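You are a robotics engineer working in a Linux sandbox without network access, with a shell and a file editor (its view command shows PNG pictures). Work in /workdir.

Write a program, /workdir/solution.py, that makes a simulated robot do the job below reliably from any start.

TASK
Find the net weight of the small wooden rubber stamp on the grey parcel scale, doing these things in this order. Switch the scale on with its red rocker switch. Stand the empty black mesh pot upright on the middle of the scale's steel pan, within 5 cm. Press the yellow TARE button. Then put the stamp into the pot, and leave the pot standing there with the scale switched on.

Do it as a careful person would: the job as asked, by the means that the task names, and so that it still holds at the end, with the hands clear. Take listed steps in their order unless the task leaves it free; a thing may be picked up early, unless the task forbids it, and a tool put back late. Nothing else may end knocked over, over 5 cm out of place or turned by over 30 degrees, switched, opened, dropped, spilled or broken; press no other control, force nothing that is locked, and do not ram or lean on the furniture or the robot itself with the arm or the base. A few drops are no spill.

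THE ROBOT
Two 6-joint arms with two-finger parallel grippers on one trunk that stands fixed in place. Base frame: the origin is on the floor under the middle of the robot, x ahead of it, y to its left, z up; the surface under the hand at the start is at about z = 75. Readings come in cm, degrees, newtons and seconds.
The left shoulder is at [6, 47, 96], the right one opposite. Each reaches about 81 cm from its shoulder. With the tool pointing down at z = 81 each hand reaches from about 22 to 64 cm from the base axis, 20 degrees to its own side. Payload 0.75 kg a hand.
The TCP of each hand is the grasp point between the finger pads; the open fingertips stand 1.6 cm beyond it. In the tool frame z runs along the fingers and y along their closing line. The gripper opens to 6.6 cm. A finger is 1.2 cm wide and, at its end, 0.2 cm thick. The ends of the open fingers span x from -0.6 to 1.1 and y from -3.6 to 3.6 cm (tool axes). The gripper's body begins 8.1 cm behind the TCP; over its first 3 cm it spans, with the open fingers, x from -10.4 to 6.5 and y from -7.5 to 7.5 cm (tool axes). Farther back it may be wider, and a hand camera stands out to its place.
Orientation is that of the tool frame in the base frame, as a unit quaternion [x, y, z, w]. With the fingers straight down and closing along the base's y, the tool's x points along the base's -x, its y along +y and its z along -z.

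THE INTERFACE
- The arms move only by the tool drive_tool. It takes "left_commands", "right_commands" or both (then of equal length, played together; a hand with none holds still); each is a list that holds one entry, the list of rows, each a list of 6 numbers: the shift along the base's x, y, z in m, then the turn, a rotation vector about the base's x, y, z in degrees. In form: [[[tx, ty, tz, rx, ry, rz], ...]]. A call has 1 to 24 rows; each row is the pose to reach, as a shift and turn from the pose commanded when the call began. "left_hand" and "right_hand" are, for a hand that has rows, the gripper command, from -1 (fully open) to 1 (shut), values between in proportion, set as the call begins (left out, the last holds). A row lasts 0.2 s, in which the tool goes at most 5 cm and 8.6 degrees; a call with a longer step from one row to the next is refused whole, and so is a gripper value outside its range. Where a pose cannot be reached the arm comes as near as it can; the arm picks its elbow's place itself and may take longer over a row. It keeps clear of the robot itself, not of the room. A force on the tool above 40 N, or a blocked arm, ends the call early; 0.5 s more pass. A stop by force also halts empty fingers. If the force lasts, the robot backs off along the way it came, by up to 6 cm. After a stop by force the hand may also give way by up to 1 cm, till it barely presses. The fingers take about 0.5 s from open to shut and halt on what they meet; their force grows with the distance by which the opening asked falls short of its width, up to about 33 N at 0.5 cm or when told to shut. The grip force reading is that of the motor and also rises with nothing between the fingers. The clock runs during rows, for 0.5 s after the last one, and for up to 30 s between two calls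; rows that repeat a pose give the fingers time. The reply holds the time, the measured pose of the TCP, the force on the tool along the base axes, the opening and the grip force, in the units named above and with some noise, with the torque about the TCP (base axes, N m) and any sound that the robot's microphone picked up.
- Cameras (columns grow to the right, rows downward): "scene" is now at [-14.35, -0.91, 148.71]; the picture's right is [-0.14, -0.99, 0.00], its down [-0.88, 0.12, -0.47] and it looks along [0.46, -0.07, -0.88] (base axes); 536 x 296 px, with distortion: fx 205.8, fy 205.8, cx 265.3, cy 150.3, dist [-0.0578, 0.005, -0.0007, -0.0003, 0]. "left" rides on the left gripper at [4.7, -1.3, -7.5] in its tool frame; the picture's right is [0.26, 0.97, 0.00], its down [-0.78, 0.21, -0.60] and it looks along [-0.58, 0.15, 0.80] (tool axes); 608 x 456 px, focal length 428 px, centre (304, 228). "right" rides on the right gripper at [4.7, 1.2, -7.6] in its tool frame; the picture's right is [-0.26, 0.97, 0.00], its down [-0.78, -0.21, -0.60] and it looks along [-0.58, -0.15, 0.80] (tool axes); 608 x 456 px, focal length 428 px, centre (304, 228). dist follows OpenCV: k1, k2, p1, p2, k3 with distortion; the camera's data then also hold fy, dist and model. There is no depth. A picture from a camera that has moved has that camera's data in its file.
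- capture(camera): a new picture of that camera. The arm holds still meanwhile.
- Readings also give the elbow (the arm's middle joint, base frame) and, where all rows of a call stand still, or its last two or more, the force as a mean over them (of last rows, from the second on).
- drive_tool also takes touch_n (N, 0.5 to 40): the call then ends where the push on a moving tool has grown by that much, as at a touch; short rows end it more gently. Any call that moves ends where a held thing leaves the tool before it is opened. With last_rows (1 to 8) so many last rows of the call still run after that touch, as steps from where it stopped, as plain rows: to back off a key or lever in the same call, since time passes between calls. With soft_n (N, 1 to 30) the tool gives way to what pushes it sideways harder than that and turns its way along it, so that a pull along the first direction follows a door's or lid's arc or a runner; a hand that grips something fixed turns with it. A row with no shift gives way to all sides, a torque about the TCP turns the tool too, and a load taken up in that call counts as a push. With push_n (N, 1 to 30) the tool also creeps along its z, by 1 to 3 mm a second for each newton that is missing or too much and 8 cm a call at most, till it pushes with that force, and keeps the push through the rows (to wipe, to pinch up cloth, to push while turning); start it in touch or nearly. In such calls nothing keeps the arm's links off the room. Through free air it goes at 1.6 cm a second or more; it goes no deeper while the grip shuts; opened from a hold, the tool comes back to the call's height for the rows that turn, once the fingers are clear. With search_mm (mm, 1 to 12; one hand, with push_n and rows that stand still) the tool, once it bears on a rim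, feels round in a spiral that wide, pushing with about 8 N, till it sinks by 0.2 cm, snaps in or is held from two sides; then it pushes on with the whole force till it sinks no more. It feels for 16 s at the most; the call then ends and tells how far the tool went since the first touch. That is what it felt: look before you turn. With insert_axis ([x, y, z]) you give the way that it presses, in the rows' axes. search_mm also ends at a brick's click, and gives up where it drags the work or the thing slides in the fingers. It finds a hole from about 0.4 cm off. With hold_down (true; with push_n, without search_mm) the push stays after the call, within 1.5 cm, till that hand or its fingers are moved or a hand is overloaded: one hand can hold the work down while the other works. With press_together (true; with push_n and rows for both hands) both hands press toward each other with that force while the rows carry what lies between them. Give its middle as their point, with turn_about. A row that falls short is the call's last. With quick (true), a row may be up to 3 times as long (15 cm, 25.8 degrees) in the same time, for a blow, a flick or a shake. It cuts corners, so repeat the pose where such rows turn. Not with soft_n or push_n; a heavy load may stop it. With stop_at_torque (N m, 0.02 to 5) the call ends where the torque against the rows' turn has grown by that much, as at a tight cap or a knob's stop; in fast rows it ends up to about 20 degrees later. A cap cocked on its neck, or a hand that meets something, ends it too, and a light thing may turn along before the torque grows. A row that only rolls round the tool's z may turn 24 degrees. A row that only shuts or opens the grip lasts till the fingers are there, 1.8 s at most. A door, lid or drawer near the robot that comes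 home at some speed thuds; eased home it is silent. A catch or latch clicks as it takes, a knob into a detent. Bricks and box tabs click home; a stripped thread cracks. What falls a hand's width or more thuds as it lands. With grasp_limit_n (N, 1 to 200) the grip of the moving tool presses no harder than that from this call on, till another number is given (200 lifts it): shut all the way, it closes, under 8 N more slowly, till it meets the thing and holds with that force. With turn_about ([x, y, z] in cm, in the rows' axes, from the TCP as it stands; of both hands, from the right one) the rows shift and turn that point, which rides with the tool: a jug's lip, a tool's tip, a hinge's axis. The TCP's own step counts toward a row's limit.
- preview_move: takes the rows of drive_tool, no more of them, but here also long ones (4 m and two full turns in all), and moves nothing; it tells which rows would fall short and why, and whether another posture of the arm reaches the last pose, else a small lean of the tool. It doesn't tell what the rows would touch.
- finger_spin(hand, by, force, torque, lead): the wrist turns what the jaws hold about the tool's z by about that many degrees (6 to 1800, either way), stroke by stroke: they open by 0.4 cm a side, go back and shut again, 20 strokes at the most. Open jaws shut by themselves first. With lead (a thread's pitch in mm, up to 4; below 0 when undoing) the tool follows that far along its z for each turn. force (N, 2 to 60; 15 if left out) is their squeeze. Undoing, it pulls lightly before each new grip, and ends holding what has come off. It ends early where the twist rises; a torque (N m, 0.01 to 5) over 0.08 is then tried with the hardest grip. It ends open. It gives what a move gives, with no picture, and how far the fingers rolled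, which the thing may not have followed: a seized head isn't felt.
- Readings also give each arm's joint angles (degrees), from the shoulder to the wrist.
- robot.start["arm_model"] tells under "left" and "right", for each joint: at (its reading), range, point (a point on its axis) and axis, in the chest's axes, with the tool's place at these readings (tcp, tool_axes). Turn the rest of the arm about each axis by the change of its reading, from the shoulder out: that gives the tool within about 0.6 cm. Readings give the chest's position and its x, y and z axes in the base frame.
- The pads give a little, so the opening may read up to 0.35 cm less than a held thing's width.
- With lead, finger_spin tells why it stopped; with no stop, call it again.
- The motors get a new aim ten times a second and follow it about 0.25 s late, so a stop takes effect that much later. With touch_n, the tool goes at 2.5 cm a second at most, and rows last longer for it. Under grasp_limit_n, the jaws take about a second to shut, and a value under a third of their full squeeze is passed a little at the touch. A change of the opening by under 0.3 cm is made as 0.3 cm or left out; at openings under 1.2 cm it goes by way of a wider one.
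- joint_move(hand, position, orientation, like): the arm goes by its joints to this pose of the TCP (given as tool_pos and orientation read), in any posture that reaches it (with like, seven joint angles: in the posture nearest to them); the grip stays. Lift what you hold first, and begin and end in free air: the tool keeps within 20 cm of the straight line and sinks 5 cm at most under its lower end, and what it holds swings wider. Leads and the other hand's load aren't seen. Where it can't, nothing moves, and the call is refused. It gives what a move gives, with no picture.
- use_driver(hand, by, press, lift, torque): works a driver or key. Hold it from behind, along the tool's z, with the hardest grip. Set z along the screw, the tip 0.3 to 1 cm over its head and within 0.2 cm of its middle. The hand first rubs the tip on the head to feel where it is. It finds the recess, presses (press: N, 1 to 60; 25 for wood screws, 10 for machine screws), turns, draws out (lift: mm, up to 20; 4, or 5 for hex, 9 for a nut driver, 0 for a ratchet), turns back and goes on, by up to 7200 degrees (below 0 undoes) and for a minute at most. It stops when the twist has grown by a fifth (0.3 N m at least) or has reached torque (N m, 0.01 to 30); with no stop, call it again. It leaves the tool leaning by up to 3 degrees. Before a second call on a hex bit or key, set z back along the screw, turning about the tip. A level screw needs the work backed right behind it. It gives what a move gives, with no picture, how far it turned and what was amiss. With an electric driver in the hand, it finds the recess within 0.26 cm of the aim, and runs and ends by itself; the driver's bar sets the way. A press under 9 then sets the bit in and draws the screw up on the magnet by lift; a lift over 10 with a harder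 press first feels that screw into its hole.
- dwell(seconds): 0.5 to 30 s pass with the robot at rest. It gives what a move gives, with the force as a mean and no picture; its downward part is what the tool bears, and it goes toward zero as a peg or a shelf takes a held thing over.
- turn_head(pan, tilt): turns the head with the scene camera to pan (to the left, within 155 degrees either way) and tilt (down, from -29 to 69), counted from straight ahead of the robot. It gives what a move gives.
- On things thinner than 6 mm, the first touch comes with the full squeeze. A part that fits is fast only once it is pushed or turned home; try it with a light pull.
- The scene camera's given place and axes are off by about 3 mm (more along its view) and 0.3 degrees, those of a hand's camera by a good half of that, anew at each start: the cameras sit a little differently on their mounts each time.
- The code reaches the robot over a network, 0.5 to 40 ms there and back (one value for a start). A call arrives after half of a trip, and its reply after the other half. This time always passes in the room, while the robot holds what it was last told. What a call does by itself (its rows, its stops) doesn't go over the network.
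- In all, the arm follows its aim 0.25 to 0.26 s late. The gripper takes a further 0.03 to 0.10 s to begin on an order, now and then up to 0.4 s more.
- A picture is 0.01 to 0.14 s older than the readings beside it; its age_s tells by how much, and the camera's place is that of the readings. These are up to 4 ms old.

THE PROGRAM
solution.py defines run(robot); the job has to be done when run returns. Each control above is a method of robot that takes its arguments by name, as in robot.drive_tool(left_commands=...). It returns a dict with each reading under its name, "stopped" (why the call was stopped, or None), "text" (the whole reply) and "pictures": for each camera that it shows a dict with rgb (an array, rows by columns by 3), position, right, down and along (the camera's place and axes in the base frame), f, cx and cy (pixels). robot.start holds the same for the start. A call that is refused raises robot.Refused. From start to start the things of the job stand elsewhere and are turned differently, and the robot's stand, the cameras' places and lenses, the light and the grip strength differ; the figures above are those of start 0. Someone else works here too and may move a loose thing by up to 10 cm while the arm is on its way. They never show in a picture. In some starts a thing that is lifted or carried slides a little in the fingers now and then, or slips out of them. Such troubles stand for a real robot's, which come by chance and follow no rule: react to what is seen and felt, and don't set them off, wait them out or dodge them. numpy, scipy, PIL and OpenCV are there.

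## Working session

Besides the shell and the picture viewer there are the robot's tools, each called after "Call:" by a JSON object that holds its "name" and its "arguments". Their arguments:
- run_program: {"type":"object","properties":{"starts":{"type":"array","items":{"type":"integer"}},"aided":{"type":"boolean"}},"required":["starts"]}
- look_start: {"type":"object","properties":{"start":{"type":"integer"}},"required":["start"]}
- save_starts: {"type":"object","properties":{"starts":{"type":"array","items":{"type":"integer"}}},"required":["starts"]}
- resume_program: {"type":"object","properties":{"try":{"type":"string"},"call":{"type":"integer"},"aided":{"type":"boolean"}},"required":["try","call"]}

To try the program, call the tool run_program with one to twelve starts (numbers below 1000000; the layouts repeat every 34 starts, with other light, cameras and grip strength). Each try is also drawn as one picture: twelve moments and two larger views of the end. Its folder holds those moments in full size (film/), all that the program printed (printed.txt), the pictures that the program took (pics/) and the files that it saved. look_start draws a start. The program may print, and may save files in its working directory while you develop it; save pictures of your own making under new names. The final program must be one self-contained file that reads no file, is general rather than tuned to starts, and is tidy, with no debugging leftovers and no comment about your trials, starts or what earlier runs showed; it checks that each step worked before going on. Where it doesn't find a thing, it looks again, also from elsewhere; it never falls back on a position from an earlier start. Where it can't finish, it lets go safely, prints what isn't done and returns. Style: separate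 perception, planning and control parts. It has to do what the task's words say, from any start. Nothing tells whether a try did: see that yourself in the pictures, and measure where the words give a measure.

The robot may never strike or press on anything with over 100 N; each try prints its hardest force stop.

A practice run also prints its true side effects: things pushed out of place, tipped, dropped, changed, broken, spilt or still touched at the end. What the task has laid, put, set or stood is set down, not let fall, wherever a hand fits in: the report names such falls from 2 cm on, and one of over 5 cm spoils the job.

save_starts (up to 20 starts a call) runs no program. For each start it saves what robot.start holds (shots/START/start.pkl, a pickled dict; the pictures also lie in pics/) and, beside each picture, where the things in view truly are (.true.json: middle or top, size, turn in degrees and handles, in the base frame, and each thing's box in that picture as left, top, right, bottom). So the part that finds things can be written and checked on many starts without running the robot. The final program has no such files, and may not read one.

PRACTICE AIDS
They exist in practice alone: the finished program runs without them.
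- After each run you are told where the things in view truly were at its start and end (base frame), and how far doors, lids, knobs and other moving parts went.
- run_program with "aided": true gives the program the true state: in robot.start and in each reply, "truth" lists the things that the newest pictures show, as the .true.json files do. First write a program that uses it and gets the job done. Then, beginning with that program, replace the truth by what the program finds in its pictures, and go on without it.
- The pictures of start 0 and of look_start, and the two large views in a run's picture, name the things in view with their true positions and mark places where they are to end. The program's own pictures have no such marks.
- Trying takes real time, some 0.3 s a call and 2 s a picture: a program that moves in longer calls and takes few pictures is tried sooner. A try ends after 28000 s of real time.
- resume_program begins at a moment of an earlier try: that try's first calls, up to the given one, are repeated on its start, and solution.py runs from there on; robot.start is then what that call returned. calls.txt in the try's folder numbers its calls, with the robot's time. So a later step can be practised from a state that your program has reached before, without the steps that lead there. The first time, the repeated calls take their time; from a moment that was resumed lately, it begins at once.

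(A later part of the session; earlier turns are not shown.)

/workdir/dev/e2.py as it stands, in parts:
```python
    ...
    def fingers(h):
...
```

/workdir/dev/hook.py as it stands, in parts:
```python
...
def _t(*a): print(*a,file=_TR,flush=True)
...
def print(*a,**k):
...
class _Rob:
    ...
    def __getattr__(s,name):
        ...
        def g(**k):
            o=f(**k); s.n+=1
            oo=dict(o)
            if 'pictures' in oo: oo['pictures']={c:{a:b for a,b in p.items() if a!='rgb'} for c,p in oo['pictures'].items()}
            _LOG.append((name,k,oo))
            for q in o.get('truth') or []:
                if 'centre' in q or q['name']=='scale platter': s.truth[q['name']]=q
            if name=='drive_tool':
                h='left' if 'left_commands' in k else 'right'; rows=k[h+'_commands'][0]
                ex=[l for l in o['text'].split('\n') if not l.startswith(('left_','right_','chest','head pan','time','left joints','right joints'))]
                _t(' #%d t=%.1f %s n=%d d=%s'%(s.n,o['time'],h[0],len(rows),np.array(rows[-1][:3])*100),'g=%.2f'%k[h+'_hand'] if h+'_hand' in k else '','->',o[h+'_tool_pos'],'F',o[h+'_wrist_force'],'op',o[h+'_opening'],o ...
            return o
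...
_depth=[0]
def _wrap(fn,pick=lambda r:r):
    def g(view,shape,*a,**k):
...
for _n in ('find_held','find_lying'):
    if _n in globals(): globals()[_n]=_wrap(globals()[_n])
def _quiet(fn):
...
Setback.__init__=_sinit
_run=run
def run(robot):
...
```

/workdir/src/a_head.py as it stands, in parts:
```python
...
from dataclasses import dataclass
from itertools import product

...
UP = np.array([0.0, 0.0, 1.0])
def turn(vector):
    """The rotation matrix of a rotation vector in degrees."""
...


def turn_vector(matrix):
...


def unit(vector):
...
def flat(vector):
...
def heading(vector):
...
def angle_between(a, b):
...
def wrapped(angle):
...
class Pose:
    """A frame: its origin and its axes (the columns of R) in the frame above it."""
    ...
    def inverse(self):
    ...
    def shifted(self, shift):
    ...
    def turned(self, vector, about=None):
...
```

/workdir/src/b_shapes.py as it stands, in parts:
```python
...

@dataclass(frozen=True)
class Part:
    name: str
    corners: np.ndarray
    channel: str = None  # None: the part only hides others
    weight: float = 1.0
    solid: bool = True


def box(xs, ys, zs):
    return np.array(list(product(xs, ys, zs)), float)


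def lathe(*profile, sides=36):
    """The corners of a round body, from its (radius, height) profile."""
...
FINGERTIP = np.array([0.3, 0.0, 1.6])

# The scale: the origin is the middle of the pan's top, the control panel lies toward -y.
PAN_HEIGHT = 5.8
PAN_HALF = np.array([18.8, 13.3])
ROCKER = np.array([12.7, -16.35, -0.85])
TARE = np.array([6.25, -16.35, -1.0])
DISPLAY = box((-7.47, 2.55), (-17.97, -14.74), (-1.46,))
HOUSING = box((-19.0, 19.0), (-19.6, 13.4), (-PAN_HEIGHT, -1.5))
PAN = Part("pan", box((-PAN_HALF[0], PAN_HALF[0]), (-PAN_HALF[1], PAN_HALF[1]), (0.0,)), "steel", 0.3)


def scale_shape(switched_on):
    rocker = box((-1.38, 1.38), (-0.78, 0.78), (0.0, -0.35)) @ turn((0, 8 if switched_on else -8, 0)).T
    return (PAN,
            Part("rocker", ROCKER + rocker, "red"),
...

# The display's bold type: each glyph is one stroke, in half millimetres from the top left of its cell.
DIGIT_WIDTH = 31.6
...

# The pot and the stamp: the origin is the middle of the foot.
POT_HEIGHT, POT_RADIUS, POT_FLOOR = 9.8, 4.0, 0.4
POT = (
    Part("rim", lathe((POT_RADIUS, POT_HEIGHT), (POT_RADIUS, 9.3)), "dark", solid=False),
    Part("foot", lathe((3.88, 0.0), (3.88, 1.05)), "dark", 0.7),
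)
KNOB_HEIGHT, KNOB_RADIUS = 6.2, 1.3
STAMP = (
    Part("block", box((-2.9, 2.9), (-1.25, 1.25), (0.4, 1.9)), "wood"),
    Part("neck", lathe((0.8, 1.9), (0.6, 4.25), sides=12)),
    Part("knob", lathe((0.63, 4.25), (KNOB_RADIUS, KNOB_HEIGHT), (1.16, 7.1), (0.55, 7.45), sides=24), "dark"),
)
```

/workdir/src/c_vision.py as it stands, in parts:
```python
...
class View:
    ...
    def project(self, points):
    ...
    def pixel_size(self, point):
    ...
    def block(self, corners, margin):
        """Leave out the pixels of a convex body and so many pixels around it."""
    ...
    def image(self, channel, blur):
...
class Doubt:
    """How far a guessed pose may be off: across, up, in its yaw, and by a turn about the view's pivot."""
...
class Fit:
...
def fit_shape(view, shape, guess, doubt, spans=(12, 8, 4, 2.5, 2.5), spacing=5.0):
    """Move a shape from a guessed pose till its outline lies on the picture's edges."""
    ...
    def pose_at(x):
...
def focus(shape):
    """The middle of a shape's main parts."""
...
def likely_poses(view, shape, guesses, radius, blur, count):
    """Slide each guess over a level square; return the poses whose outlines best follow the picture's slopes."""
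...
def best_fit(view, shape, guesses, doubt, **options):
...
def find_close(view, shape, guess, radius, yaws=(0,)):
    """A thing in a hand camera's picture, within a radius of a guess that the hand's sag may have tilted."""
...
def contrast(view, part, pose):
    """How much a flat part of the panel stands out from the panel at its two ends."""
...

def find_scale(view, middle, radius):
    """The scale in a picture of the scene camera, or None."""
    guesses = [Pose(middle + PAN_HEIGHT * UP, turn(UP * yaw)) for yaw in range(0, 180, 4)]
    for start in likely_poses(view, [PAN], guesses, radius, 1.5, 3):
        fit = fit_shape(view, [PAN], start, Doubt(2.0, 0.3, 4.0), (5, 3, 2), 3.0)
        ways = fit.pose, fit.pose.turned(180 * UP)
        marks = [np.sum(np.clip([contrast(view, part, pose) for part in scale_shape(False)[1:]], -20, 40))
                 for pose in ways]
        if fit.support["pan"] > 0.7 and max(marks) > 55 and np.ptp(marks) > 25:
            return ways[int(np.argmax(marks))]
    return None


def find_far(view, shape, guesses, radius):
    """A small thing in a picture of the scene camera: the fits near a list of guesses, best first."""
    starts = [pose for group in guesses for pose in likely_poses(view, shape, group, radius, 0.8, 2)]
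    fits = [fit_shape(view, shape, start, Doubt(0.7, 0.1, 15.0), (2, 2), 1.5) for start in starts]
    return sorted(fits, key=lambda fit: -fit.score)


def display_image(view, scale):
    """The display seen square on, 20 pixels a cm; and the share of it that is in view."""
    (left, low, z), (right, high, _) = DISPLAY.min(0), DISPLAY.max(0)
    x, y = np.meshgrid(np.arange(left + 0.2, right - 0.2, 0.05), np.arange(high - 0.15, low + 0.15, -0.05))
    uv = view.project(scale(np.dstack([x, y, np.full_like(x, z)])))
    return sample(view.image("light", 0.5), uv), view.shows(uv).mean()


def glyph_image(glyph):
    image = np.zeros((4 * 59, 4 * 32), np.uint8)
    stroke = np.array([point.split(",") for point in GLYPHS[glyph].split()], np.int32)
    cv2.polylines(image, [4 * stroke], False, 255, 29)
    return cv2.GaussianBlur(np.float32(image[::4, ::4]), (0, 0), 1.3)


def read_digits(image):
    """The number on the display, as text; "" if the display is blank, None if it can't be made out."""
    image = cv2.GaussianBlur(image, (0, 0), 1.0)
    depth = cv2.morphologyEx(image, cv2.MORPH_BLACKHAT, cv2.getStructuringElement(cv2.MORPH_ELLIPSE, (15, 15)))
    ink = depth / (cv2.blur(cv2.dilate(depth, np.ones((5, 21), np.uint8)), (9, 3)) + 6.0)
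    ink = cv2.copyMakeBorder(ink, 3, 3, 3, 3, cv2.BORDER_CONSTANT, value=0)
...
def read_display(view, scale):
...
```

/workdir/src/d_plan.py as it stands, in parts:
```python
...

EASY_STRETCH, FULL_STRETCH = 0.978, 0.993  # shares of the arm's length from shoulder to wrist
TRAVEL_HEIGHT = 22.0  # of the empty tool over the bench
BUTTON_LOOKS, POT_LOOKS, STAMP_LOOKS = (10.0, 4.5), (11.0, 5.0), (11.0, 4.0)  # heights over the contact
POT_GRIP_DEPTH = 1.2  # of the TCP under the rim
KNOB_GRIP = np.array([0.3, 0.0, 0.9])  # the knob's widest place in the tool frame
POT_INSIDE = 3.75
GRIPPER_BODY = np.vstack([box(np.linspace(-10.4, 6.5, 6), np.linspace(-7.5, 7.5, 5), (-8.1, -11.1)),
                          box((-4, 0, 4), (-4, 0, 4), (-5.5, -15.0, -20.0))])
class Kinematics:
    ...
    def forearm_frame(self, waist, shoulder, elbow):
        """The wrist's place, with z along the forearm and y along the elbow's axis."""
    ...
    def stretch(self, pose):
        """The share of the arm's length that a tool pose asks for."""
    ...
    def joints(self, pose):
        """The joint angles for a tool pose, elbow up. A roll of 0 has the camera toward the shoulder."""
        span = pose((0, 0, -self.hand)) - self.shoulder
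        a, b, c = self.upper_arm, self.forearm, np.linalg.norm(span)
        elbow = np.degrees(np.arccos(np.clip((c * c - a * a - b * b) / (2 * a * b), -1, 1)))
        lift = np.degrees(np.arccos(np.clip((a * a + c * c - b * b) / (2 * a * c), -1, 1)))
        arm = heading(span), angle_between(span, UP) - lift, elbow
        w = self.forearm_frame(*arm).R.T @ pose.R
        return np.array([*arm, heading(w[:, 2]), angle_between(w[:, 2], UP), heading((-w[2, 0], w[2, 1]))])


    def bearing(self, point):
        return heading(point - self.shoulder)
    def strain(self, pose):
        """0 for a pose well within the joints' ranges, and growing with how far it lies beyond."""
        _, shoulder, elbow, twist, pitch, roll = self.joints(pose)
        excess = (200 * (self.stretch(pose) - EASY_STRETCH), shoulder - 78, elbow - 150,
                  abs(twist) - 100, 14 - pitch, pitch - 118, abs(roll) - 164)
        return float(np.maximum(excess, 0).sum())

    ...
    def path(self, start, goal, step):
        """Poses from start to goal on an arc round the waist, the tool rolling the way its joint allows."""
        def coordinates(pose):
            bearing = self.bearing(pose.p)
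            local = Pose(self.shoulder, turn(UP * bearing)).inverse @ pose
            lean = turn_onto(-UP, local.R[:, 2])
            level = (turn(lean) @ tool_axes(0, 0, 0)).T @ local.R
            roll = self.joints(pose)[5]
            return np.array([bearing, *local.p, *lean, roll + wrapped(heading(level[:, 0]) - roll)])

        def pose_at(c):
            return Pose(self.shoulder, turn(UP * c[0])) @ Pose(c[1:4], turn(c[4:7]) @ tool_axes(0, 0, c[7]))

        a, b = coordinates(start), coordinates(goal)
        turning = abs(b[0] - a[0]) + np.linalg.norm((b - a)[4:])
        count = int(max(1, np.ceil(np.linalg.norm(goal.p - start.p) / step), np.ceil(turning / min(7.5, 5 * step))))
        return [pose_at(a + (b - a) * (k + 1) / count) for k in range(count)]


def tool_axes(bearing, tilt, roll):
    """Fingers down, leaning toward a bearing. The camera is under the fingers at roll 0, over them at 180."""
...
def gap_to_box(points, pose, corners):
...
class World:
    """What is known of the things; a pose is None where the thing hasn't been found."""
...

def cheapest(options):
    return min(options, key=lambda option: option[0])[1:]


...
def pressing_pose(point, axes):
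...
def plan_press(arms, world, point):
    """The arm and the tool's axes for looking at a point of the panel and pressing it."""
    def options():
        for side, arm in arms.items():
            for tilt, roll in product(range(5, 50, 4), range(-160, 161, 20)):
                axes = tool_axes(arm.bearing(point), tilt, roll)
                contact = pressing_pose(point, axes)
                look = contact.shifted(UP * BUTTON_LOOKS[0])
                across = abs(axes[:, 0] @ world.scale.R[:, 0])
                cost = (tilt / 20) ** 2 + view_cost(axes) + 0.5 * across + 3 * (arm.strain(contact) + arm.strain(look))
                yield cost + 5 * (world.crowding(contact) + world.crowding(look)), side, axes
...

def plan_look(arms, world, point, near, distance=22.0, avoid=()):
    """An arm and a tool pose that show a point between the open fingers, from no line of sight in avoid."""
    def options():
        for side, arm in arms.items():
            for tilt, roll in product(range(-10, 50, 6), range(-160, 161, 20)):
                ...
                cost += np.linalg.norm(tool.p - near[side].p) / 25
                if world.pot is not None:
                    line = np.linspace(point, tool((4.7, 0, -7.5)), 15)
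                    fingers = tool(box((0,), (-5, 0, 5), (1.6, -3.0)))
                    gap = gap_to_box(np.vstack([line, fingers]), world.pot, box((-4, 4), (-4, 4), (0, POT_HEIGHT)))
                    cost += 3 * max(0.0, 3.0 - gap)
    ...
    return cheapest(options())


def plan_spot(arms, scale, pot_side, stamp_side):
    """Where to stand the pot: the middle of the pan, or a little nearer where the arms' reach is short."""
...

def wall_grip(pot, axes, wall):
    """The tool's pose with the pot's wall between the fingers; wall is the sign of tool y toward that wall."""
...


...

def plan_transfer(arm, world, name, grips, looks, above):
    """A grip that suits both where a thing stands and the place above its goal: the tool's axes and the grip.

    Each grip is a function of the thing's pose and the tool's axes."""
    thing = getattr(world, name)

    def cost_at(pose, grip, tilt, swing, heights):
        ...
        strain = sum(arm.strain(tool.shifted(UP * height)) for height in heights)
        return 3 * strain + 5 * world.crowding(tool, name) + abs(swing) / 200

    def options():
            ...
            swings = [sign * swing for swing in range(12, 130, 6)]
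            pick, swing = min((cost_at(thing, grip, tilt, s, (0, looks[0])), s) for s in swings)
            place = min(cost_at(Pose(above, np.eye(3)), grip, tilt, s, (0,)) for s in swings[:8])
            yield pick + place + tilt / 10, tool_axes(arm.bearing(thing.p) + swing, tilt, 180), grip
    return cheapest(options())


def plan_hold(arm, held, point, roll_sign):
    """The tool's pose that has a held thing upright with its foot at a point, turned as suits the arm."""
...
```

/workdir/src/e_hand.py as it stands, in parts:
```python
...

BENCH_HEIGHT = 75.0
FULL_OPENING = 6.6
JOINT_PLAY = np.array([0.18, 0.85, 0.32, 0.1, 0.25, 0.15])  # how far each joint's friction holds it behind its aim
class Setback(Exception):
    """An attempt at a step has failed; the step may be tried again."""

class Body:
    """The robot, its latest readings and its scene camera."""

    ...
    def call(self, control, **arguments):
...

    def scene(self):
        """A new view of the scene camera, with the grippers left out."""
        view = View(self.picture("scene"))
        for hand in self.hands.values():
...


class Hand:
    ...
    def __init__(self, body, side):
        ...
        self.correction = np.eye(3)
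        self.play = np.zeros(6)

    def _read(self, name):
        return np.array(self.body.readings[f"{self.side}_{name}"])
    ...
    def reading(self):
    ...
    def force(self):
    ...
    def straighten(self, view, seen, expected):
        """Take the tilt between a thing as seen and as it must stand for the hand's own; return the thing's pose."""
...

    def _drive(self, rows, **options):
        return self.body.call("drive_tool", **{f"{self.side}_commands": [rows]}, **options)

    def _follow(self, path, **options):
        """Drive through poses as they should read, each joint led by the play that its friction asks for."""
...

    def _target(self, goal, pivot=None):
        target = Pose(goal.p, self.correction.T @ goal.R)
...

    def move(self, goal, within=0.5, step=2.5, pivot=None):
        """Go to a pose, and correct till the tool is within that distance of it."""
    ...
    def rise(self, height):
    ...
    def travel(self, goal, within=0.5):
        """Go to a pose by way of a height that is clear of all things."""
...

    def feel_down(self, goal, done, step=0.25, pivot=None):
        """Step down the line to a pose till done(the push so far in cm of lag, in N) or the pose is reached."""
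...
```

View /workdir/m1.png

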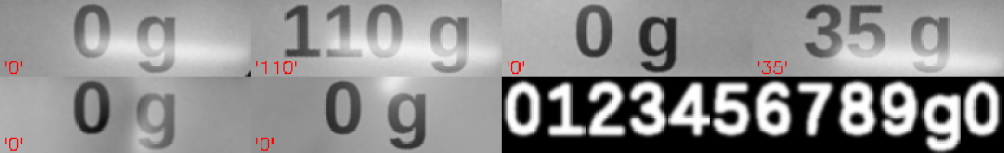

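```bash
cd /workdir && cp -r src dev/src_v1 && python3 - <<'EOF'
s=open('src/b_shapes.py').read()
a=s.index('# The scale: the origin'); b=s.index("# The display's bold type")
s=s[:a]+'''# The scale: the origin is the middle of the pan's top, the control panel lies toward -y.
PAN_HEIGHT = 5.8
ROCKER = np.array([12.7, -16.35, -0.85])
ROCKER_ON = ROCKER + (0.8, 0.0, 0.1)
TARE = np.array([6.25, -16.35, -1.0])
DISPLAY = box((-7.47, 2.55), (-17.97, -14.74), (-1.46,))
PAN = Part("pan", box((-18.8, 18.8), (-13.3, 13.3), (0.0,)), "steel", 0.3)
PANEL = (Part("rocker", ROCKER + box((-1.38, 1.38), (-0.78, 0.78), (0.0, -0.35)), "red"),
         Part("tare", TARE + box((-1.4, 1.4), (-1.0, 1.0), (0.0, -0.15)), "yellow"),
         Part("display", DISPLAY, "light"))
SCALE = Thing("scale", (PAN, *PANEL), box((-19, 19), (-19.6, 13.4), (-PAN_HEIGHT, 0)), range(0, 360, 10), (10.0, 4.5))

'''+s[b:]
a=s.index('# The pot and the stamp: the origin')
s=s[:a]+'''# The pot and the stamp: the origin is the middle of the foot.
POT_HEIGHT, POT_RADIUS, POT_INSIDE, POT_FLOOR = 9.8, 4.0, 3.75, 0.4
RIM = Part("rim", lathe((POT_RADIUS, POT_HEIGHT), (POT_RADIUS, 9.3)), "dark", solid=False)
FOOT = Part("foot", lathe((3.88, 0.0), (3.88, 1.05)), "dark", 0.7)
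POT = Thing("pot", (RIM, FOOT), box((-4, 4), (-4, 4), (0, POT_HEIGHT)), range(1), (11.0, 5.0), (0.1, 1.2))

KNOB_HEIGHT = 6.2
BLOCK = Part("block", box((-2.9, 2.9), (-1.25, 1.25), (0.4, 1.9)), "wood")
NECK = Part("neck", lathe((0.8, 1.9), (0.6, 4.25), sides=12))
KNOB = Part("knob", lathe((0.63, 4.25), (1.3, KNOB_HEIGHT), (1.16, 7.1), (0.55, 7.45), sides=24), "dark")
STAMP = Thing("stamp", (BLOCK, NECK, KNOB), box((-3, 3), (-1.4, 1.4), (0, 7.5)), range(0, 180, 18), (11.0, 4.0),
              (0.9, 3.2))

'''
s=s.replace('''def box(xs, ys, zs):''','''@dataclass(frozen=True, eq=False)
class Thing:
    name: str
    shape: tuple
    bounds: np.ndarray
    yaws: range  # the turns about the vertical in which it looks different
    looks: tuple  # the heights over its contact from which a hand looks at it
    widths: tuple = None  # the least and the greatest opening of fingers that hold it


def box(xs, ys, zs):''')
open('src/b_shapes.py','w').write(s)

s=open('src/c_vision.py').read()
a=s.index('def find_scale'); b=s.index('def display_image')
s=s[:a]+'''def find_scale(view, middle, radius):
    """The scale in a picture of the scene camera, or None."""
    guesses = [Pose(middle, turn(UP * yaw)) for yaw in range(0, 180, 4)]
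    for start in likely_poses(view, [PAN], guesses, radius, 1.5, 3):
        fit = fit_shape(view, [PAN], start, Doubt(2.0, 0.3, 4.0), (5, 3, 2), 3.0)
        ways = fit.pose, fit.pose.turned(180 * UP)
        marks = [np.sum(np.clip([contrast(view, part, pose) for part in PANEL], -20, 40)) for pose in ways]
        if fit.support["pan"] > 0.7 and max(marks) > 55 and np.ptp(marks) > 25:
            return ways[int(np.argmax(marks))]
    return None


def find_far(view, shape, guesses, radius):
    """A small thing in a picture of the scene camera: the fits within a radius of some guesses, best first."""
    starts = likely_poses(view, shape, guesses, radius, 0.8, 3)
    fits = [fit_shape(view, shape, start, Doubt(0.7, 0.1, 15.0), (2, 2), 1.5) for start in starts]
    return sorted(fits, key=lambda fit: -fit.score)


def find_held(view, shape, tool, held):
    """A thing in the fingers, which may have turned about their closing line or slid down."""
    doubt = Doubt(0.3, 0.3, 3.0, 4.0)
    fit = fit_shape(view, shape, tool @ held, doubt)
    if min(fit.support.values()) > 0.6:
        return fit
    guesses = [(tool @ held).turned(angle * tool.R[:, 1], tool(FINGERTIP / 2)).shifted(-drop * UP)
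               for angle in (0, -9, 9, -18, 18) for drop in (0.0, 0.8)]
    return best_fit(view, shape, guesses, doubt)


def wood_in_pot(view, pot):
    """The share of the pot's floor, as far as it shows through the mouth, that is covered with wood; or None."""
    inside = view.blocked == 0
    for height in (POT_FLOOR, POT_HEIGHT):
        disc = np.zeros_like(view.blocked)
        ring = view.project(pot(lathe((POT_INSIDE, height))))
        cv2.fillConvexPoly(disc, cv2.convexHull(np.round(ring).astype(np.int32)), 1)
        inside &= disc > 0
    if inside.sum() * view.pixel_size(pot.p) ** 2 < 20:
        return None
    warmth = view.image("wood", 1.5) / (view.image("light", 1.5) + 15)
    return np.mean(warmth[inside] > np.percentile(warmth[inside], 25) + 0.15)


'''+s[b:]
open('src/c_vision.py','w').write(s)

s=open('src/d_plan.py').read()
s=s.replace('''BUTTON_LOOKS, POT_LOOKS, STAMP_LOOKS = (10.0, 4.5), (11.0, 5.0), (11.0, 4.0)  # heights over the contact
''','''CARRY_HEIGHT = 2.5  # of a carried thing's foot over the pan
''').replace("POT_INSIDE = 3.75\n","")
s=s.replace('''TRAVEL_HEIGHT = 22.0''','''STIFF_ELBOW = 45.0  # with the elbow straighter than this, the joints' friction can read as a large force
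TRAVEL_HEIGHT = 22.0''')
s=s.replace('''heading((-w[2, 0], w[2, 1]))])


''','''heading((-w[2, 0], w[2, 1]))])

''')
s=s.replace('''        """0 for a pose well within the joints' ranges, and growing with how far it lies beyond."""''','''        """0 for a pose well within the joints' ranges, and growing as it nears and passes their ends."""''')
s=s.replace('''        excess = (200 * (self.stretch(pose) - EASY_STRETCH), shoulder - 78, elbow - 150,
                  abs(twist) - 100, 14 - pitch, pitch - 118, abs(roll) - 164)''','''        excess = (200 * (self.stretch(pose) - EASY_STRETCH), (STIFF_ELBOW + 5 - elbow) / 100, shoulder - 78,
                  elbow - 150, abs(twist) - 100, 14 - pitch, pitch - 118, abs(roll) - 164)''')
s=s.replace('''        return [pose_at(a + (b - a) * (k + 1) / count) for k in range(count)]
''','''        return [start] + [pose_at(a + (b - a) * (k + 1) / count) for k in range(count)]

    def step(self, start, goal):
        """The poses for one step of a path.

        Near full stretch, shoulder and elbow don't turn against each other at once, since their frictions
        would add up to a force stop: the one that lifts the tool goes first."""
        a, b = self.joints(start)[:3], self.joints(goal)[:3]
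        if min(a[2], b[2]) > STIFF_ELBOW or (b[1] - a[1]) * (b[2] - a[2]) >= 0:
            return [goal]
        corner = np.array([a[0], *np.minimum(a, b)[1:]])
        return [Pose(self.forearm_frame(*joints).p + self.hand * axes[:, 2], axes)
                for axes, first, last in ((start.R, a, corner), (goal.R, corner, b))
                for joints in np.linspace(first, last, 2 + int(abs(last - first)[1:].max() / 4))[1:]]
''')
a=s.index('@dataclass\nclass World'); b=s.index('def cheapest')
s=s[:a]+'''class World(dict):
    """The poses of the things, as far as they are known."""

    def crowding(self, tool, ignore=None):
        """By how much the gripper's body lacks a safe distance from the bench and the things."""
        points = tool(GRIPPER_BODY)
        gaps = [gap_to_box(points, pose, thing.bounds) for thing, pose in self.items() if thing is not ignore]
        return max(0.0, 2.5 - min([points[:, 2].min() - BENCH_HEIGHT - 2.0, *gaps]))

    def is_over_pan(self, point):
        return SCALE in self and (abs(self[SCALE].inverse(point)) <= PAN.corners.max(0) + 99 * UP).all()

    def ground(self, point):
        """The point of the pan or the bench that lies under a point."""
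        return flat(point) + UP * (self[SCALE].p[2] if self.is_over_pan(point) else BENCH_HEIGHT)

    @property
    def pot_offset(self):
        """How far the pot stands from the middle of the pan."""
        return np.linalg.norm(self[POT].p - self[SCALE].p) + 99 * (self[POT].lean > 10) if POT in self else np.inf


'''+s[b:]
s=s.replace("BUTTON_LOOKS[0]","SCALE.looks[0]").replace("world.scale.R","world[SCALE].R")
s=s.replace("if world.pot is not None:","if POT in world and clear_of_pot:").replace("world.pot, box((-4, 4), (-4, 4), (0, POT_HEIGHT)))","world[POT], POT.bounds)")
s=s.replace('''def plan_look(arms, world, point, near, distance=22.0, avoid=()):
    """An arm and a tool pose that show a point between the open fingers, from no line of sight in avoid."""
''','''def plan_look(arms, world, point, near, distance, avoid=()):
    """An arm and a tool pose that show a point between the open fingers, from no line of sight in avoid."""
    clear_of_pot = POT in world and np.linalg.norm(flat(point - world[POT].p)) > POT_RADIUS

''').replace("if POT in world and clear_of_pot:","if clear_of_pot:")
s=s.replace('''def plan_transfer(arm, world, name, grips, looks, above):
    """A grip that suits both where a thing stands and the place above its goal: the tool's axes and the grip.

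    Each grip is a function of the thing's pose and the tool's axes."""
    thing = getattr(world, name)
''','''def plan_transfer(arm, world, thing, grips, above):
    """A grip that suits both where a thing stands and the place above its goal.

    Each of the grips is a function of the thing's pose and the tool's axes; the result is one of the pose."""
    stands = world[thing]
''').replace("world.crowding(tool, name)","world.crowding(tool, thing)")
s=s.replace("cost_at(thing, grip, tilt, s, (0, looks[0]))","cost_at(stands, grip, tilt, s, (0, thing.looks[0]))")
s=s.replace('''            yield pick + place + tilt / 10, tool_axes(arm.bearing(thing.p) + swing, tilt, 180), grip
    return cheapest(options())''','''            axes = tool_axes(arm.bearing(stands.p) + swing, tilt, 180)
            yield pick + place + tilt / (10 if thing is STAMP else 20), partial(grip, axes=axes)
    return cheapest(options())[0]''')
s=s.replace("def wall_grip(pot, axes, wall):","def wall_grip(pot, axes, wall):")
s=s.replace("EASY_STRETCH, FULL_STRETCH = 0.978","BENCH_HEIGHT = 75.0\nEASY_STRETCH, FULL_STRETCH = 0.978")
open('src/d_plan.py','w').write(s)

s=open('src/a_head.py').read()
s=s.replace("from itertools import product","from functools import partial\nfrom itertools import product")
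open('src/a_head.py','w').write(s)

s=open('src/e_hand.py').read()
s=s.replace("BENCH_HEIGHT = 75.0\n","")
s=s.replace('''    def scene(self):
        """A new view of the scene camera, with the grippers left out."""
''','''    def nearest_side(self, point):
        return min(self.arms, key=lambda side: np.linalg.norm(point - self.arms[side].shoulder))

    def take_turn(self, side):
        """The hand of that side, with the other one out of its way."""
        self.hands["left" if side == "right" else "right"].park()
        return self.hands[side]

    def park(self):
        for hand in sorted(self.hands.values(), key=lambda hand: hand.tool.p[2]):
            hand.park()

    def scene(self, pan, tilt):
        """A new view of the scene camera, with the grippers left out."""
        if not np.allclose(self.readings["head pan, tilt"], (pan, tilt), atol=1.0):
            self.call("turn_head", pan=pan, tilt=tilt)
''')
s=s.replace('''        self.play = np.zeros(6)
''','''        self.play = np.zeros(6)
        self.load = None
''')
s=s.replace('''class Body:''','''@dataclass
class Load:
    """A thing in a hand."""
    thing: Thing
    held: Pose  # in the tool frame
    origin: np.ndarray  # where it was picked up


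class Body:''')
a=s.index('    def _follow'); b=s.index('    def _target')
s=s[:a]+'''    def _follow(self, path):
        """Drive along poses as they should read, each joint led by the play that its friction asks for."""
        joints, play = self.arm.joints(path[0]), self.play
        offset = self.arm.joints(self.reading) - joints
        aims = [self.arm.pose(joints + play)]
        for pose in (pose for start, goal in zip(path, path[1:]) for pose in self.arm.step(start, goal)):
            change = wrapped(self.arm.joints(pose) - joints)
            joints = joints + change
            play = np.clip(play + 12 * JOINT_PLAY * change, -JOINT_PLAY, JOINT_PLAY)
            if joints[2] < STIFF_ELBOW and play[1] * play[2] < 0:
                play[1 + np.argmin(abs(change[1:3]))] = 0.0
            start, aim = aims[-1], self.arm.pose(joints + play)
            shift, rotation = aim.p - start.p, turn_vector(aim.R @ start.R.T)
            count = int(max(np.linalg.norm(shift) / 4.5, np.linalg.norm(rotation) / 8.3)) + 1
            aims += [start.turned(rotation * k / count).shifted(shift * k / count) for k in range(1, count + 1)]
        aims += [aims[-1]] * 2
        for first in range(0, len(aims) - 1, 24):
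            start = aims[first]
            rows = [[*((aim.p - start.p) / 100), *turn_vector(aim.R @ start.R.T)] for aim in aims[first + 1:first + 25]]
            reply = self._drive([[float(value) for value in row] for row in rows])
            if reply["stopped"]:
                self.play = np.zeros(6)
                return reply["stopped"]
            if "out of reach" in reply["text"]:
                break
        self.play = np.clip(play + wrapped(joints + offset - self.arm.joints(self.reading)), -JOINT_PLAY, JOINT_PLAY)
        return None

'''+s[b:]
s=s.replace('''    def _drive(self, rows, **options):''','''    def _drive(self, rows, **options):''')
a=s.index('    def feel_down')
s=s[:a]+'''    def feel_down(self, goal, give, click=False, pivot=None):
        """Step down toward a pose. True once the tool lags its aim by give, or at a click; False if it gets there."""
        target = self._target(goal, pivot)
        line = self.arm.path(self.reading, target, 0.25)
        line += [line[-1].shifted(-0.25 * k * UP) for k in range(1, int(4 * give) + 4)]
        self.body.sounds.clear()
        lag = 0.0
        for start, aim in zip(line, line[1:]):
            height = self.reading.p[2]
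            if self._follow([start, aim]) or click and any("click" in sound for sound in self.body.sounds):
                return True
            lag = max(0.0, lag + (self.reading.p[2] - height) - (aim.p[2] - start.p[2]) - 0.03)
            if lag > give or self.force[2] > 32:
                return True
            if self.reading.p[2] < target.p[2]:
                break
        return False


'''
open('src/e_hand.py','w').write(s)
EOF
cat > src/f_job.py <<'EOF'
HEAD_LOOKS = ((0, 50), (20, 54), (-20, 54))
HAND_LOOKS = box((50, 33), (-25, 25, 0, -48, 48), (0,))
SURE, LIKELY = 0.78, 0.6  # scores of a fit


class Scout:
    """Looks for the things, with the head and with the hands, and keeps the world up to date."""

    def __init__(self, body):
        self.body = body
        self.world = World()

    def locate(self, *things):
        self.body.park()
        view = self.body.scene(*HEAD_LOOKS[0])
        for thing in things:
            last = self.world.pop(thing, None)
            self.world[thing] = self._search(thing, view, last)

    def _search(self, thing, view, last):
        leads = []
        for look in HEAD_LOOKS:
            view = view if look == HEAD_LOOKS[0] else self.body.scene(*look)
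            for fit in self._scene_fits(thing, view, last):
                if fit.score > SURE:
                    return fit.pose
                leads.append(fit)
        leads = [fit.pose.p for fit in sorted(leads, key=lambda fit: -fit.score)[:3] if fit.score > LIKELY]
        for point in [*leads, *HAND_LOOKS]:
            pose = self._search_from_above(thing, self.world.ground(point))
            if pose is not None:
                return pose
        raise Setback(f"the {thing.name} can't be found")

    def _scene_fits(self, thing, view, last):
        """Fits of a thing in a scene picture: near its last place, then on the pan, then all over the bench."""
        if thing is SCALE:
            pose = find_scale(view, np.array([48.0, 0.0, BENCH_HEIGHT + PAN_HEIGHT]), 26)
            yield from [Fit(pose, {}, {}, 1.0)] if pose else []
            return
        bench = [(np.array([45.0, y, BENCH_HEIGHT]), 26) for y in (-25, 25)]
        for areas in [[(self.world.ground(last.p), 3)]] * bool(last) + [[(self.world[SCALE].p, 22), *bench]]:
            fits = [fit for middle, radius in areas
                    for fit in find_far(view, thing.shape, [Pose(middle, turn(UP * yaw)) for yaw in thing.yaws], radius)]
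            yield from sorted((fit for fit in fits if np.linalg.norm(self.world.ground(fit.pose.p) - fit.pose.p) < 1),
                              key=lambda fit: -fit.score)

    def _search_from_above(self, thing, point):
        hand, _ = self.aim_camera(point, 33.0)
        view = hand.view()
        guess = Pose(point - flat(focus(thing.shape)) - thing.bounds[:, 2].min() * UP, np.eye(3))
        fit = find_close(view, thing.shape, guess, 15.0, thing.yaws)
        return hand.straighten(view, fit.pose, guess) if fit.score > 0.7 and fit.pose.lean < 10 else None

    def aim_camera(self, point, distance, avoid=()):
        """Bring a hand's camera over a point; return the hand and its line of sight."""
        near = {side: hand.tool for side, hand in self.body.hands.items()}
        side, tool, sight = plan_look(self.body.arms, self.world, point, near, distance, avoid)
        hand = self.body.take_turn(side)
        hand.travel(tool, 1.0)
        return hand, sight

    def look_at(self, hand, thing, guess, radius):
        """A hand's view of a thing near a guess, the fit in that view, and where the thing is for this hand."""
        view = hand.view()
        for part in hand.load.thing.shape if hand.load else ():
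            view.block((hand.tool @ hand.load.held)(part.corners), 8)
        fit = find_close(view, thing.shape, guess, radius)
        if fit.score < LIKELY or angle_between(fit.pose.R @ guess.R[2], UP) > 9:
            raise Setback(f"the {thing.name} isn't where it was seen")
        return view, fit, hand.straighten(view, fit.pose, guess)

    def close_in(self, hand, thing, contact):
        """Come down over a thing, looking on the way; return where it is for this hand.

        contact gives the tool's pose at the thing for a pose of the thing."""
        pose = self.world[thing]
        high, low = thing.looks
        hand.travel(contact(pose).shifted(UP * high), 0.8)
        pose = self.look_at(hand, thing, pose, 3.5)[2]
        for _ in range(4):
            if np.linalg.norm(flat(contact(pose).p - hand.tool.p)) > 2.5:
                hand.move(contact(pose).shifted(UP * high), 0.8)
            else:
                hand.move(contact(pose).shifted(UP * low), 0.25)
            pose = self.look_at(hand, thing, pose, 2.0)[2]
            if np.linalg.norm(contact(pose).p + UP * low - hand.tool.p) < 0.8:
                return pose
        raise Setback(f"the hand doesn't settle over the {thing.name}")

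    def check_load(self, hand):
        """See whether and how a hand still holds its thing."""
        load = hand.load
        if hand.opening < load.thing.widths[0]:
            raise Setback(f"the {load.thing.name} has slipped out of the fingers")
        fit = find_held(hand.view(), load.thing.shape, hand.tool, load.held)
        if fit.score < 0.45:
            raise Setback(f"the {load.thing.name} doesn't sit well in the fingers")
        load.held = hand.tool.inverse @ fit.pose

    def read_scale(self):
        """What the display shows, as read_digits tells it; where glare hides it, it is seen from elsewhere."""
        sights, texts = [], []
        for _ in range(4):
            hand, sight = self.aim_camera(self.world[SCALE](DISPLAY.mean(0)), 22.0, sights)
            sights.append(sight)
            view, fit, _ = self.look_at(hand, SCALE, self.world[SCALE], 3.5)
            text = read_display(view, fit.pose)
            if text or text == "" and text in texts:
                return text
            texts.append(text)
        return None

    def stamp_is_in_pot(self):
        for _ in range(2):
            pot = self.world[POT]
            hand, _ = self.aim_camera(pot((0, 0, POT_HEIGHT)), 20.0)
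            view, fit, _ = self.look_at(hand, POT, pot, 3.5)
            share = wood_in_pot(view, fit.pose)
            if share is not None:
                return share > 0.04
        raise Setback("the pot's floor can't be seen")


class Handler:
    """Presses, picks up and sets down."""

    def __init__(self, body, scout):
        self.body, self.scout, self.world = body, scout, scout.world

    def press(self, spot):
        """Press a spot of the scale's panel with the shut fingers; tell whether it clicked."""
        side, axes = plan_press(self.body.arms, self.world, self.world[SCALE](spot))
        hand = self.body.take_turn(side)
        point = self.scout.close_in(hand, SCALE, lambda scale: pressing_pose(scale(spot), axes))(spot)
        contact = pressing_pose(point, axes)
        hand.grip(0)
        hand.move(contact.shifted(UP * 1.0), 0.12, 1.0, point)
        hand.feel_down(contact.shifted(UP * -1.5), 5.0, True, point)
        clicked = any("click" in sound for sound in self.body.sounds)
        hand.move(contact.shifted(UP * 6.0), 1.5)
        hand.grip(FULL_OPENING)
        return clicked

    def pick_up(self, hand, thing, grip):
        """Grip a thing and lift it to carrying height."""
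        pose = self.scout.close_in(hand, thing, grip)
        hand.move(grip(pose), 0.15, 1.5)
        pose = self.scout.look_at(hand, thing, pose, 1.0)[2]
        hand.move(grip(pose), 0.15, 1.5)
        held = hand.tool.inverse @ pose
        hand.grip(0)
        if not thing.widths[0] < hand.opening < thing.widths[1]:
            raise Setback(f"the fingers have missed the {thing.name}")
        hand.load = Load(thing, held, pose.p)
        hand.move(hand.tool.shifted(UP * (self.world[SCALE].p[2] + CARRY_HEIGHT - pose.p[2])), 1.0, 2.0)
        self.scout.check_load(hand)

    def hold_at(self, hand, point, within, step=2.0):
        """Carry the load till it is upright with its foot at a point."""
        hand.move(plan_hold(hand.arm, hand.load.held, point, hand.roll_sign), within, step, point)
        self.scout.check_load(hand)

    def set_down(self, hand, point):
        self.hold_at(hand, point + CARRY_HEIGHT * UP, 0.5)
        self.hold_at(hand, point + 1.5 * UP, 0.25)
        if not hand.feel_down(hand.tool.shifted(UP * -4.0), 0.7):
            raise Setback(f"nothing bears the {hand.load.thing.name}")
        self.let_go(hand, 3.6)

    def lower_into_pot(self, hand):
        """Bring the stamp over the pot, lower it to the pot's floor and let it go."""
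        pot, load = self.world[POT], hand.load
        over_rim = UP * (POT_HEIGHT + 1.0)
        inward = unit(flat(hand.arm.shoulder - pot.p))
        entry = plan_hold(hand.arm, load.held, pot.p + over_rim, hand.roll_sign)
        hand.move(entry.shifted(10.5 * inward + CARRY_HEIGHT * UP - over_rim), 1.0, 2.0)
        hand.move(entry.shifted(10.5 * inward + 0.7 * UP), 1.0, 2.0)
        for back in (4.0, 0.0, 0.0):
            self.hold_at(hand, pot.p + over_rim + back * (inward + 0.2 * UP), 0.15 + 0.2 * back)
            pot = self.scout.look_at(hand, POT, pot, 2.5)[2]
        entry = plan_hold(hand.arm, load.held, pot.p + over_rim, hand.roll_sign)
        low, gap = plan_lowering(hand.arm, pot, entry, load.held, hand.opening)
        hand.move(entry.shifted(UP * -3.0), 0.15, 0.7, pot.p + over_rim - 3 * UP)
        pot = self.scout.look_at(hand, POT, pot, 1.0)[2]
        self.scout.check_load(hand)
        low, gap = plan_lowering(hand.arm, pot, entry, load.held, hand.opening)
        hand.move(low.shifted(UP * 1.5), 0.2, 0.8)
        hand.feel_down(low.shifted(UP * -(gap + 1.0)), 0.5)
        if hand.tool.p[2] > low.p[2] + 1.2:
            raise Setback("the stamp doesn't go down into the pot")
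        self.let_go(hand, 0.6)

    def let_go(self, hand, by):
        hand.grip(hand.opening + by)
        hand.load = None
        hand.rise(hand.tool.p[2] + 6.0)
        hand.grip(FULL_OPENING)

    def put_back(self, hand):
        """Stand a hand's load where it came from."""
        load = hand.load
        foot = (hand.tool @ load.held).p
        clear = self.world[SCALE].p[2] + CARRY_HEIGHT + POT_HEIGHT * (load.thing is STAMP)
        hand.rise(hand.tool.p[2] + clear - foot[2])
        above = flat(load.origin) + UP * clear
        hand.move(plan_hold(hand.arm, load.held, above, hand.roll_sign), 1.0, 2.0)
        self.set_down(hand, load.origin)

    def free_hands(self):
        """After a setback: set down what is held, and draw back with open fingers."""
        for hand in self.body.hands.values():
            if hand.load and hand.opening > hand.load.thing.widths[0]:
                try:
                    self.put_back(hand)
                except Setback:
                    hand.feel_down(hand.tool.shifted(UP * (BENCH_HEIGHT - hand.tool.p[2])), 0.7)
                    self.let_go(hand, 0.6)
            hand.load = None
            hand.grip(max(hand.opening, 3.2))
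            hand.rise(BENCH_HEIGHT + TRAVEL_HEIGHT)
            hand.grip(FULL_OPENING)


POT_TOLERANCE = 4.3  # from the middle of the pan; the task allows 5
MOST_SETBACKS = 10


class Job:
    """The task's steps in their order, each checked before the next."""

    def __init__(self, robot):
        self.body = Body(robot)
        self.scout = Scout(self.body)
        self.handler = Handler(self.body, self.scout)
        self.world = self.scout.world
        self.switched_on = self.tared = self.stamp_lifted = self.stamp_in_pot = False
        self.weight = None
        self.drift = np.zeros(3)  # how far from its aim the hand has stood the pot

    def open_steps(self):
        steps = ((self.switched_on, self.switch_on, "switching the scale on"),
                 (self.world.pot_offset < POT_TOLERANCE, self.stand_pot, "standing the pot on the middle of the pan"),
                 (self.tared, self.tare, "pressing TARE"),
                 (self.stamp_in_pot, self.put_stamp, "putting the stamp into the pot"))
        return [(step, name) for done, step, name in steps if not done]

    def switch_on(self):
        clicked = self.handler.press(ROCKER_ON)
        text = self.scout.read_scale()
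        if text == "" or text is None and not clicked:
            raise Setback("the display stays dark")
        self.switched_on = True

    def stand_pot(self):
        world, body = self.world, self.body
        hand = body.take_turn(body.nearest_side(world[POT].p))
        if not self.stamp_lifted:
            self.scout.locate(STAMP)
        spot = plan_spot(body.arms, world[SCALE], hand.side, body.nearest_side(world[STAMP].p))
        grips = [partial(wall_grip, wall=wall) for wall in (-1, 1)]
        self.handler.pick_up(hand, POT, plan_transfer(hand.arm, world, POT, grips, spot + CARRY_HEIGHT * UP))
        self.handler.set_down(hand, spot - self.drift)
        self.scout.locate(SCALE, POT)
        if np.linalg.norm(world[POT].p - spot) < 4.0:
            self.drift += flat(world[POT].p - spot)
        if world.pot_offset >= POT_TOLERANCE:
            raise Setback("the pot stands too far from the middle of the pan")

    def tare(self):
        clicked = self.handler.press(TARE)
        text = self.scout.read_scale()
        self.switched_on = text != ""
        if text != "0" and not (text is None and clicked):
            raise Setback("the display doesn't show 0")
        self.tared = True

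    def put_stamp(self):
        world, body = self.world, self.body
        if not (self.stamp_lifted and self.scout.stamp_is_in_pot()):
            self.scout.locate(STAMP)
            hand = body.take_turn(body.nearest_side(world[STAMP].p))
            grip = plan_transfer(hand.arm, world, STAMP, [knob_grip], world[POT].p + UP * (POT_HEIGHT + 1.0))
            self.handler.pick_up(hand, STAMP, grip)
            self.stamp_lifted = True
            self.handler.lower_into_pot(hand)
            if not self.scout.stamp_is_in_pot():
                raise Setback("the stamp isn't in the pot")
        self.stamp_in_pot = True
        self.weight = self.scout.read_scale()

    def run(self):
        setbacks = 0
        while setbacks < MOST_SETBACKS:
            try:
                if setbacks and self.unsettled:
                    self.handler.free_hands()
                self.unsettled = False
                self.scout.locate(SCALE, POT)
                if not self.open_steps():
                    break
                self.open_steps()[0][0]()
            except Setback as setback:
                print(f"Setback: {setback}.")
                setbacks, self.unsettled = setbacks + 1, True
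        else:
            self.handler.free_hands()
            self.body.park()
        for _, name in self.open_steps():
            print(f"Not done: {name}.")
        if self.weight:
            print(f"The stamp's net weight is {self.weight} g.")


def run(robot):
    Job(robot).run()
EOF
python3 - <<'EOF'
s=open('/workdir/dev/hook.py').read()
s=s.replace("_run=run","""_wp=wood_in_pot
def wood_in_pot(*a):
    r=_wp(*a); _t('WOOD',r); return r
_pl=plan_lowering
def plan_lowering(arm,pot,entry,held,op):
    low,gap=_pl(arm,pot,entry,held,op); _t('LOWERING gap %.1f lean %.0f tilt %.0f->%.0f z %.2f'%(gap,(low@held).lean,180-entry.lean,180-low.lean,low.p[2])); return low,gap
_cl=Scout.check_load
def _check(self,hand):
    h=hand.load.held; _cl(self,hand); n=hand.load.held; _t('   HELD',n.p,'moved',n.p-h.p,'turned',turn_vector(n.R@h.R.T))
Scout.check_load=_check
_lo=Scout.locate
def _locate(self,*things):
    _depth[0]+=1
    try: _lo(self,*things)
    finally: _depth[0]-=1
    for th in things:
        tr=_ROB[0].truth.get({'pot':'pen pot','stamp':'rubber stamp','scale':'scale platter'}[th.name]) or {}
        _t('LOCATED',th.name,self.world[th].p,'lean %.0f yaw %.0f'%(self.world[th].lean,heading(self.world[th].R[:,0])),'true',tr.get('centre',tr.get('top')),tr.get('tilt'),tr.get('yaw'))
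Scout.locate=_locate
_sf=Scout._scene_fits
def _fits(self,thing,view,last):
    for f in _sf(self,thing,view,last):
        if thing is not SCALE: _t('   scene',thing.name,'%.2f'%f.score,f.pose.p)
        yield f
Scout._scene_fits=_fits
_run=run""")
s=s.replace("if _n in globals(): globals()[_n]=_wrap(globals()[_n])","if _n in globals(): globals()[_n]=_wrap(globals()[_n])")
s=s.replace("o['stopped'] or '',*ex)","'e%.0f'%(o[h+'_joint angles'][3]-11.3),o['stopped'] or '',*ex)")
open('/workdir/dev/hook.py','w').write(s)
EOF
./mk.sh; python3 -c "
import pickle;d=pickle.load(open('shots/0/start.pkl','rb'));print([k for k in d])
L=pickle.load(open('runs/007_start0/calls.pkl','rb'));print([k for k in L[0][2]]);print([k for k in L[2][2]])"
```

```text
['stopped', 'text', 'time', 'left_tool_pos', 'left_orientation', 'left_wrist_force', 'left_wrist_torque', 'left_opening', 'left_grasp_force', 'left_joint angles', 'left_elbow', 'right_tool_pos', 'right_orientation', 'right_wrist_force', 'right_wrist_torque', 'right_opening', 'right_grasp_force', 'right_joint angles', 'right_elbow', 'chest position', 'chest axes', 'head pan, tilt', 'pictures', 'arm_model']
['stopped', 'text', 'time', 'left_tool_pos', 'left_orientation', 'left_wrist_force', 'left_mean force', 'left_wrist_torque', 'left_opening', 'left_grasp_force', 'left_joint angles', 'left_elbow', 'right_tool_pos', 'right_orientation', 'right_wrist_force', 'right_mean force', 'right_wrist_torque', 'right_opening', 'right_grasp_force', 'right_joint angles', 'right_elbow', "right joints allow a turn about the tool's z of", 'chest position', 'chest axes', 'head pan, tilt', 'truth', 'pictures']
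['stopped', 'text', 'time', 'left_tool_pos', 'left_orientation', 'left_wrist_force', 'left_wrist_torque', 'left_opening', 'left_grasp_force', 'left_joint angles', 'left_elbow', 'right_tool_pos', 'right_orientation', 'right_wrist_force', 'right_wrist_torque', 'right_opening', 'right_grasp_force', 'right_joint angles', 'right_elbow', 'chest position', 'chest axes', 'head pan, tilt', 'truth', 'pictures']
```

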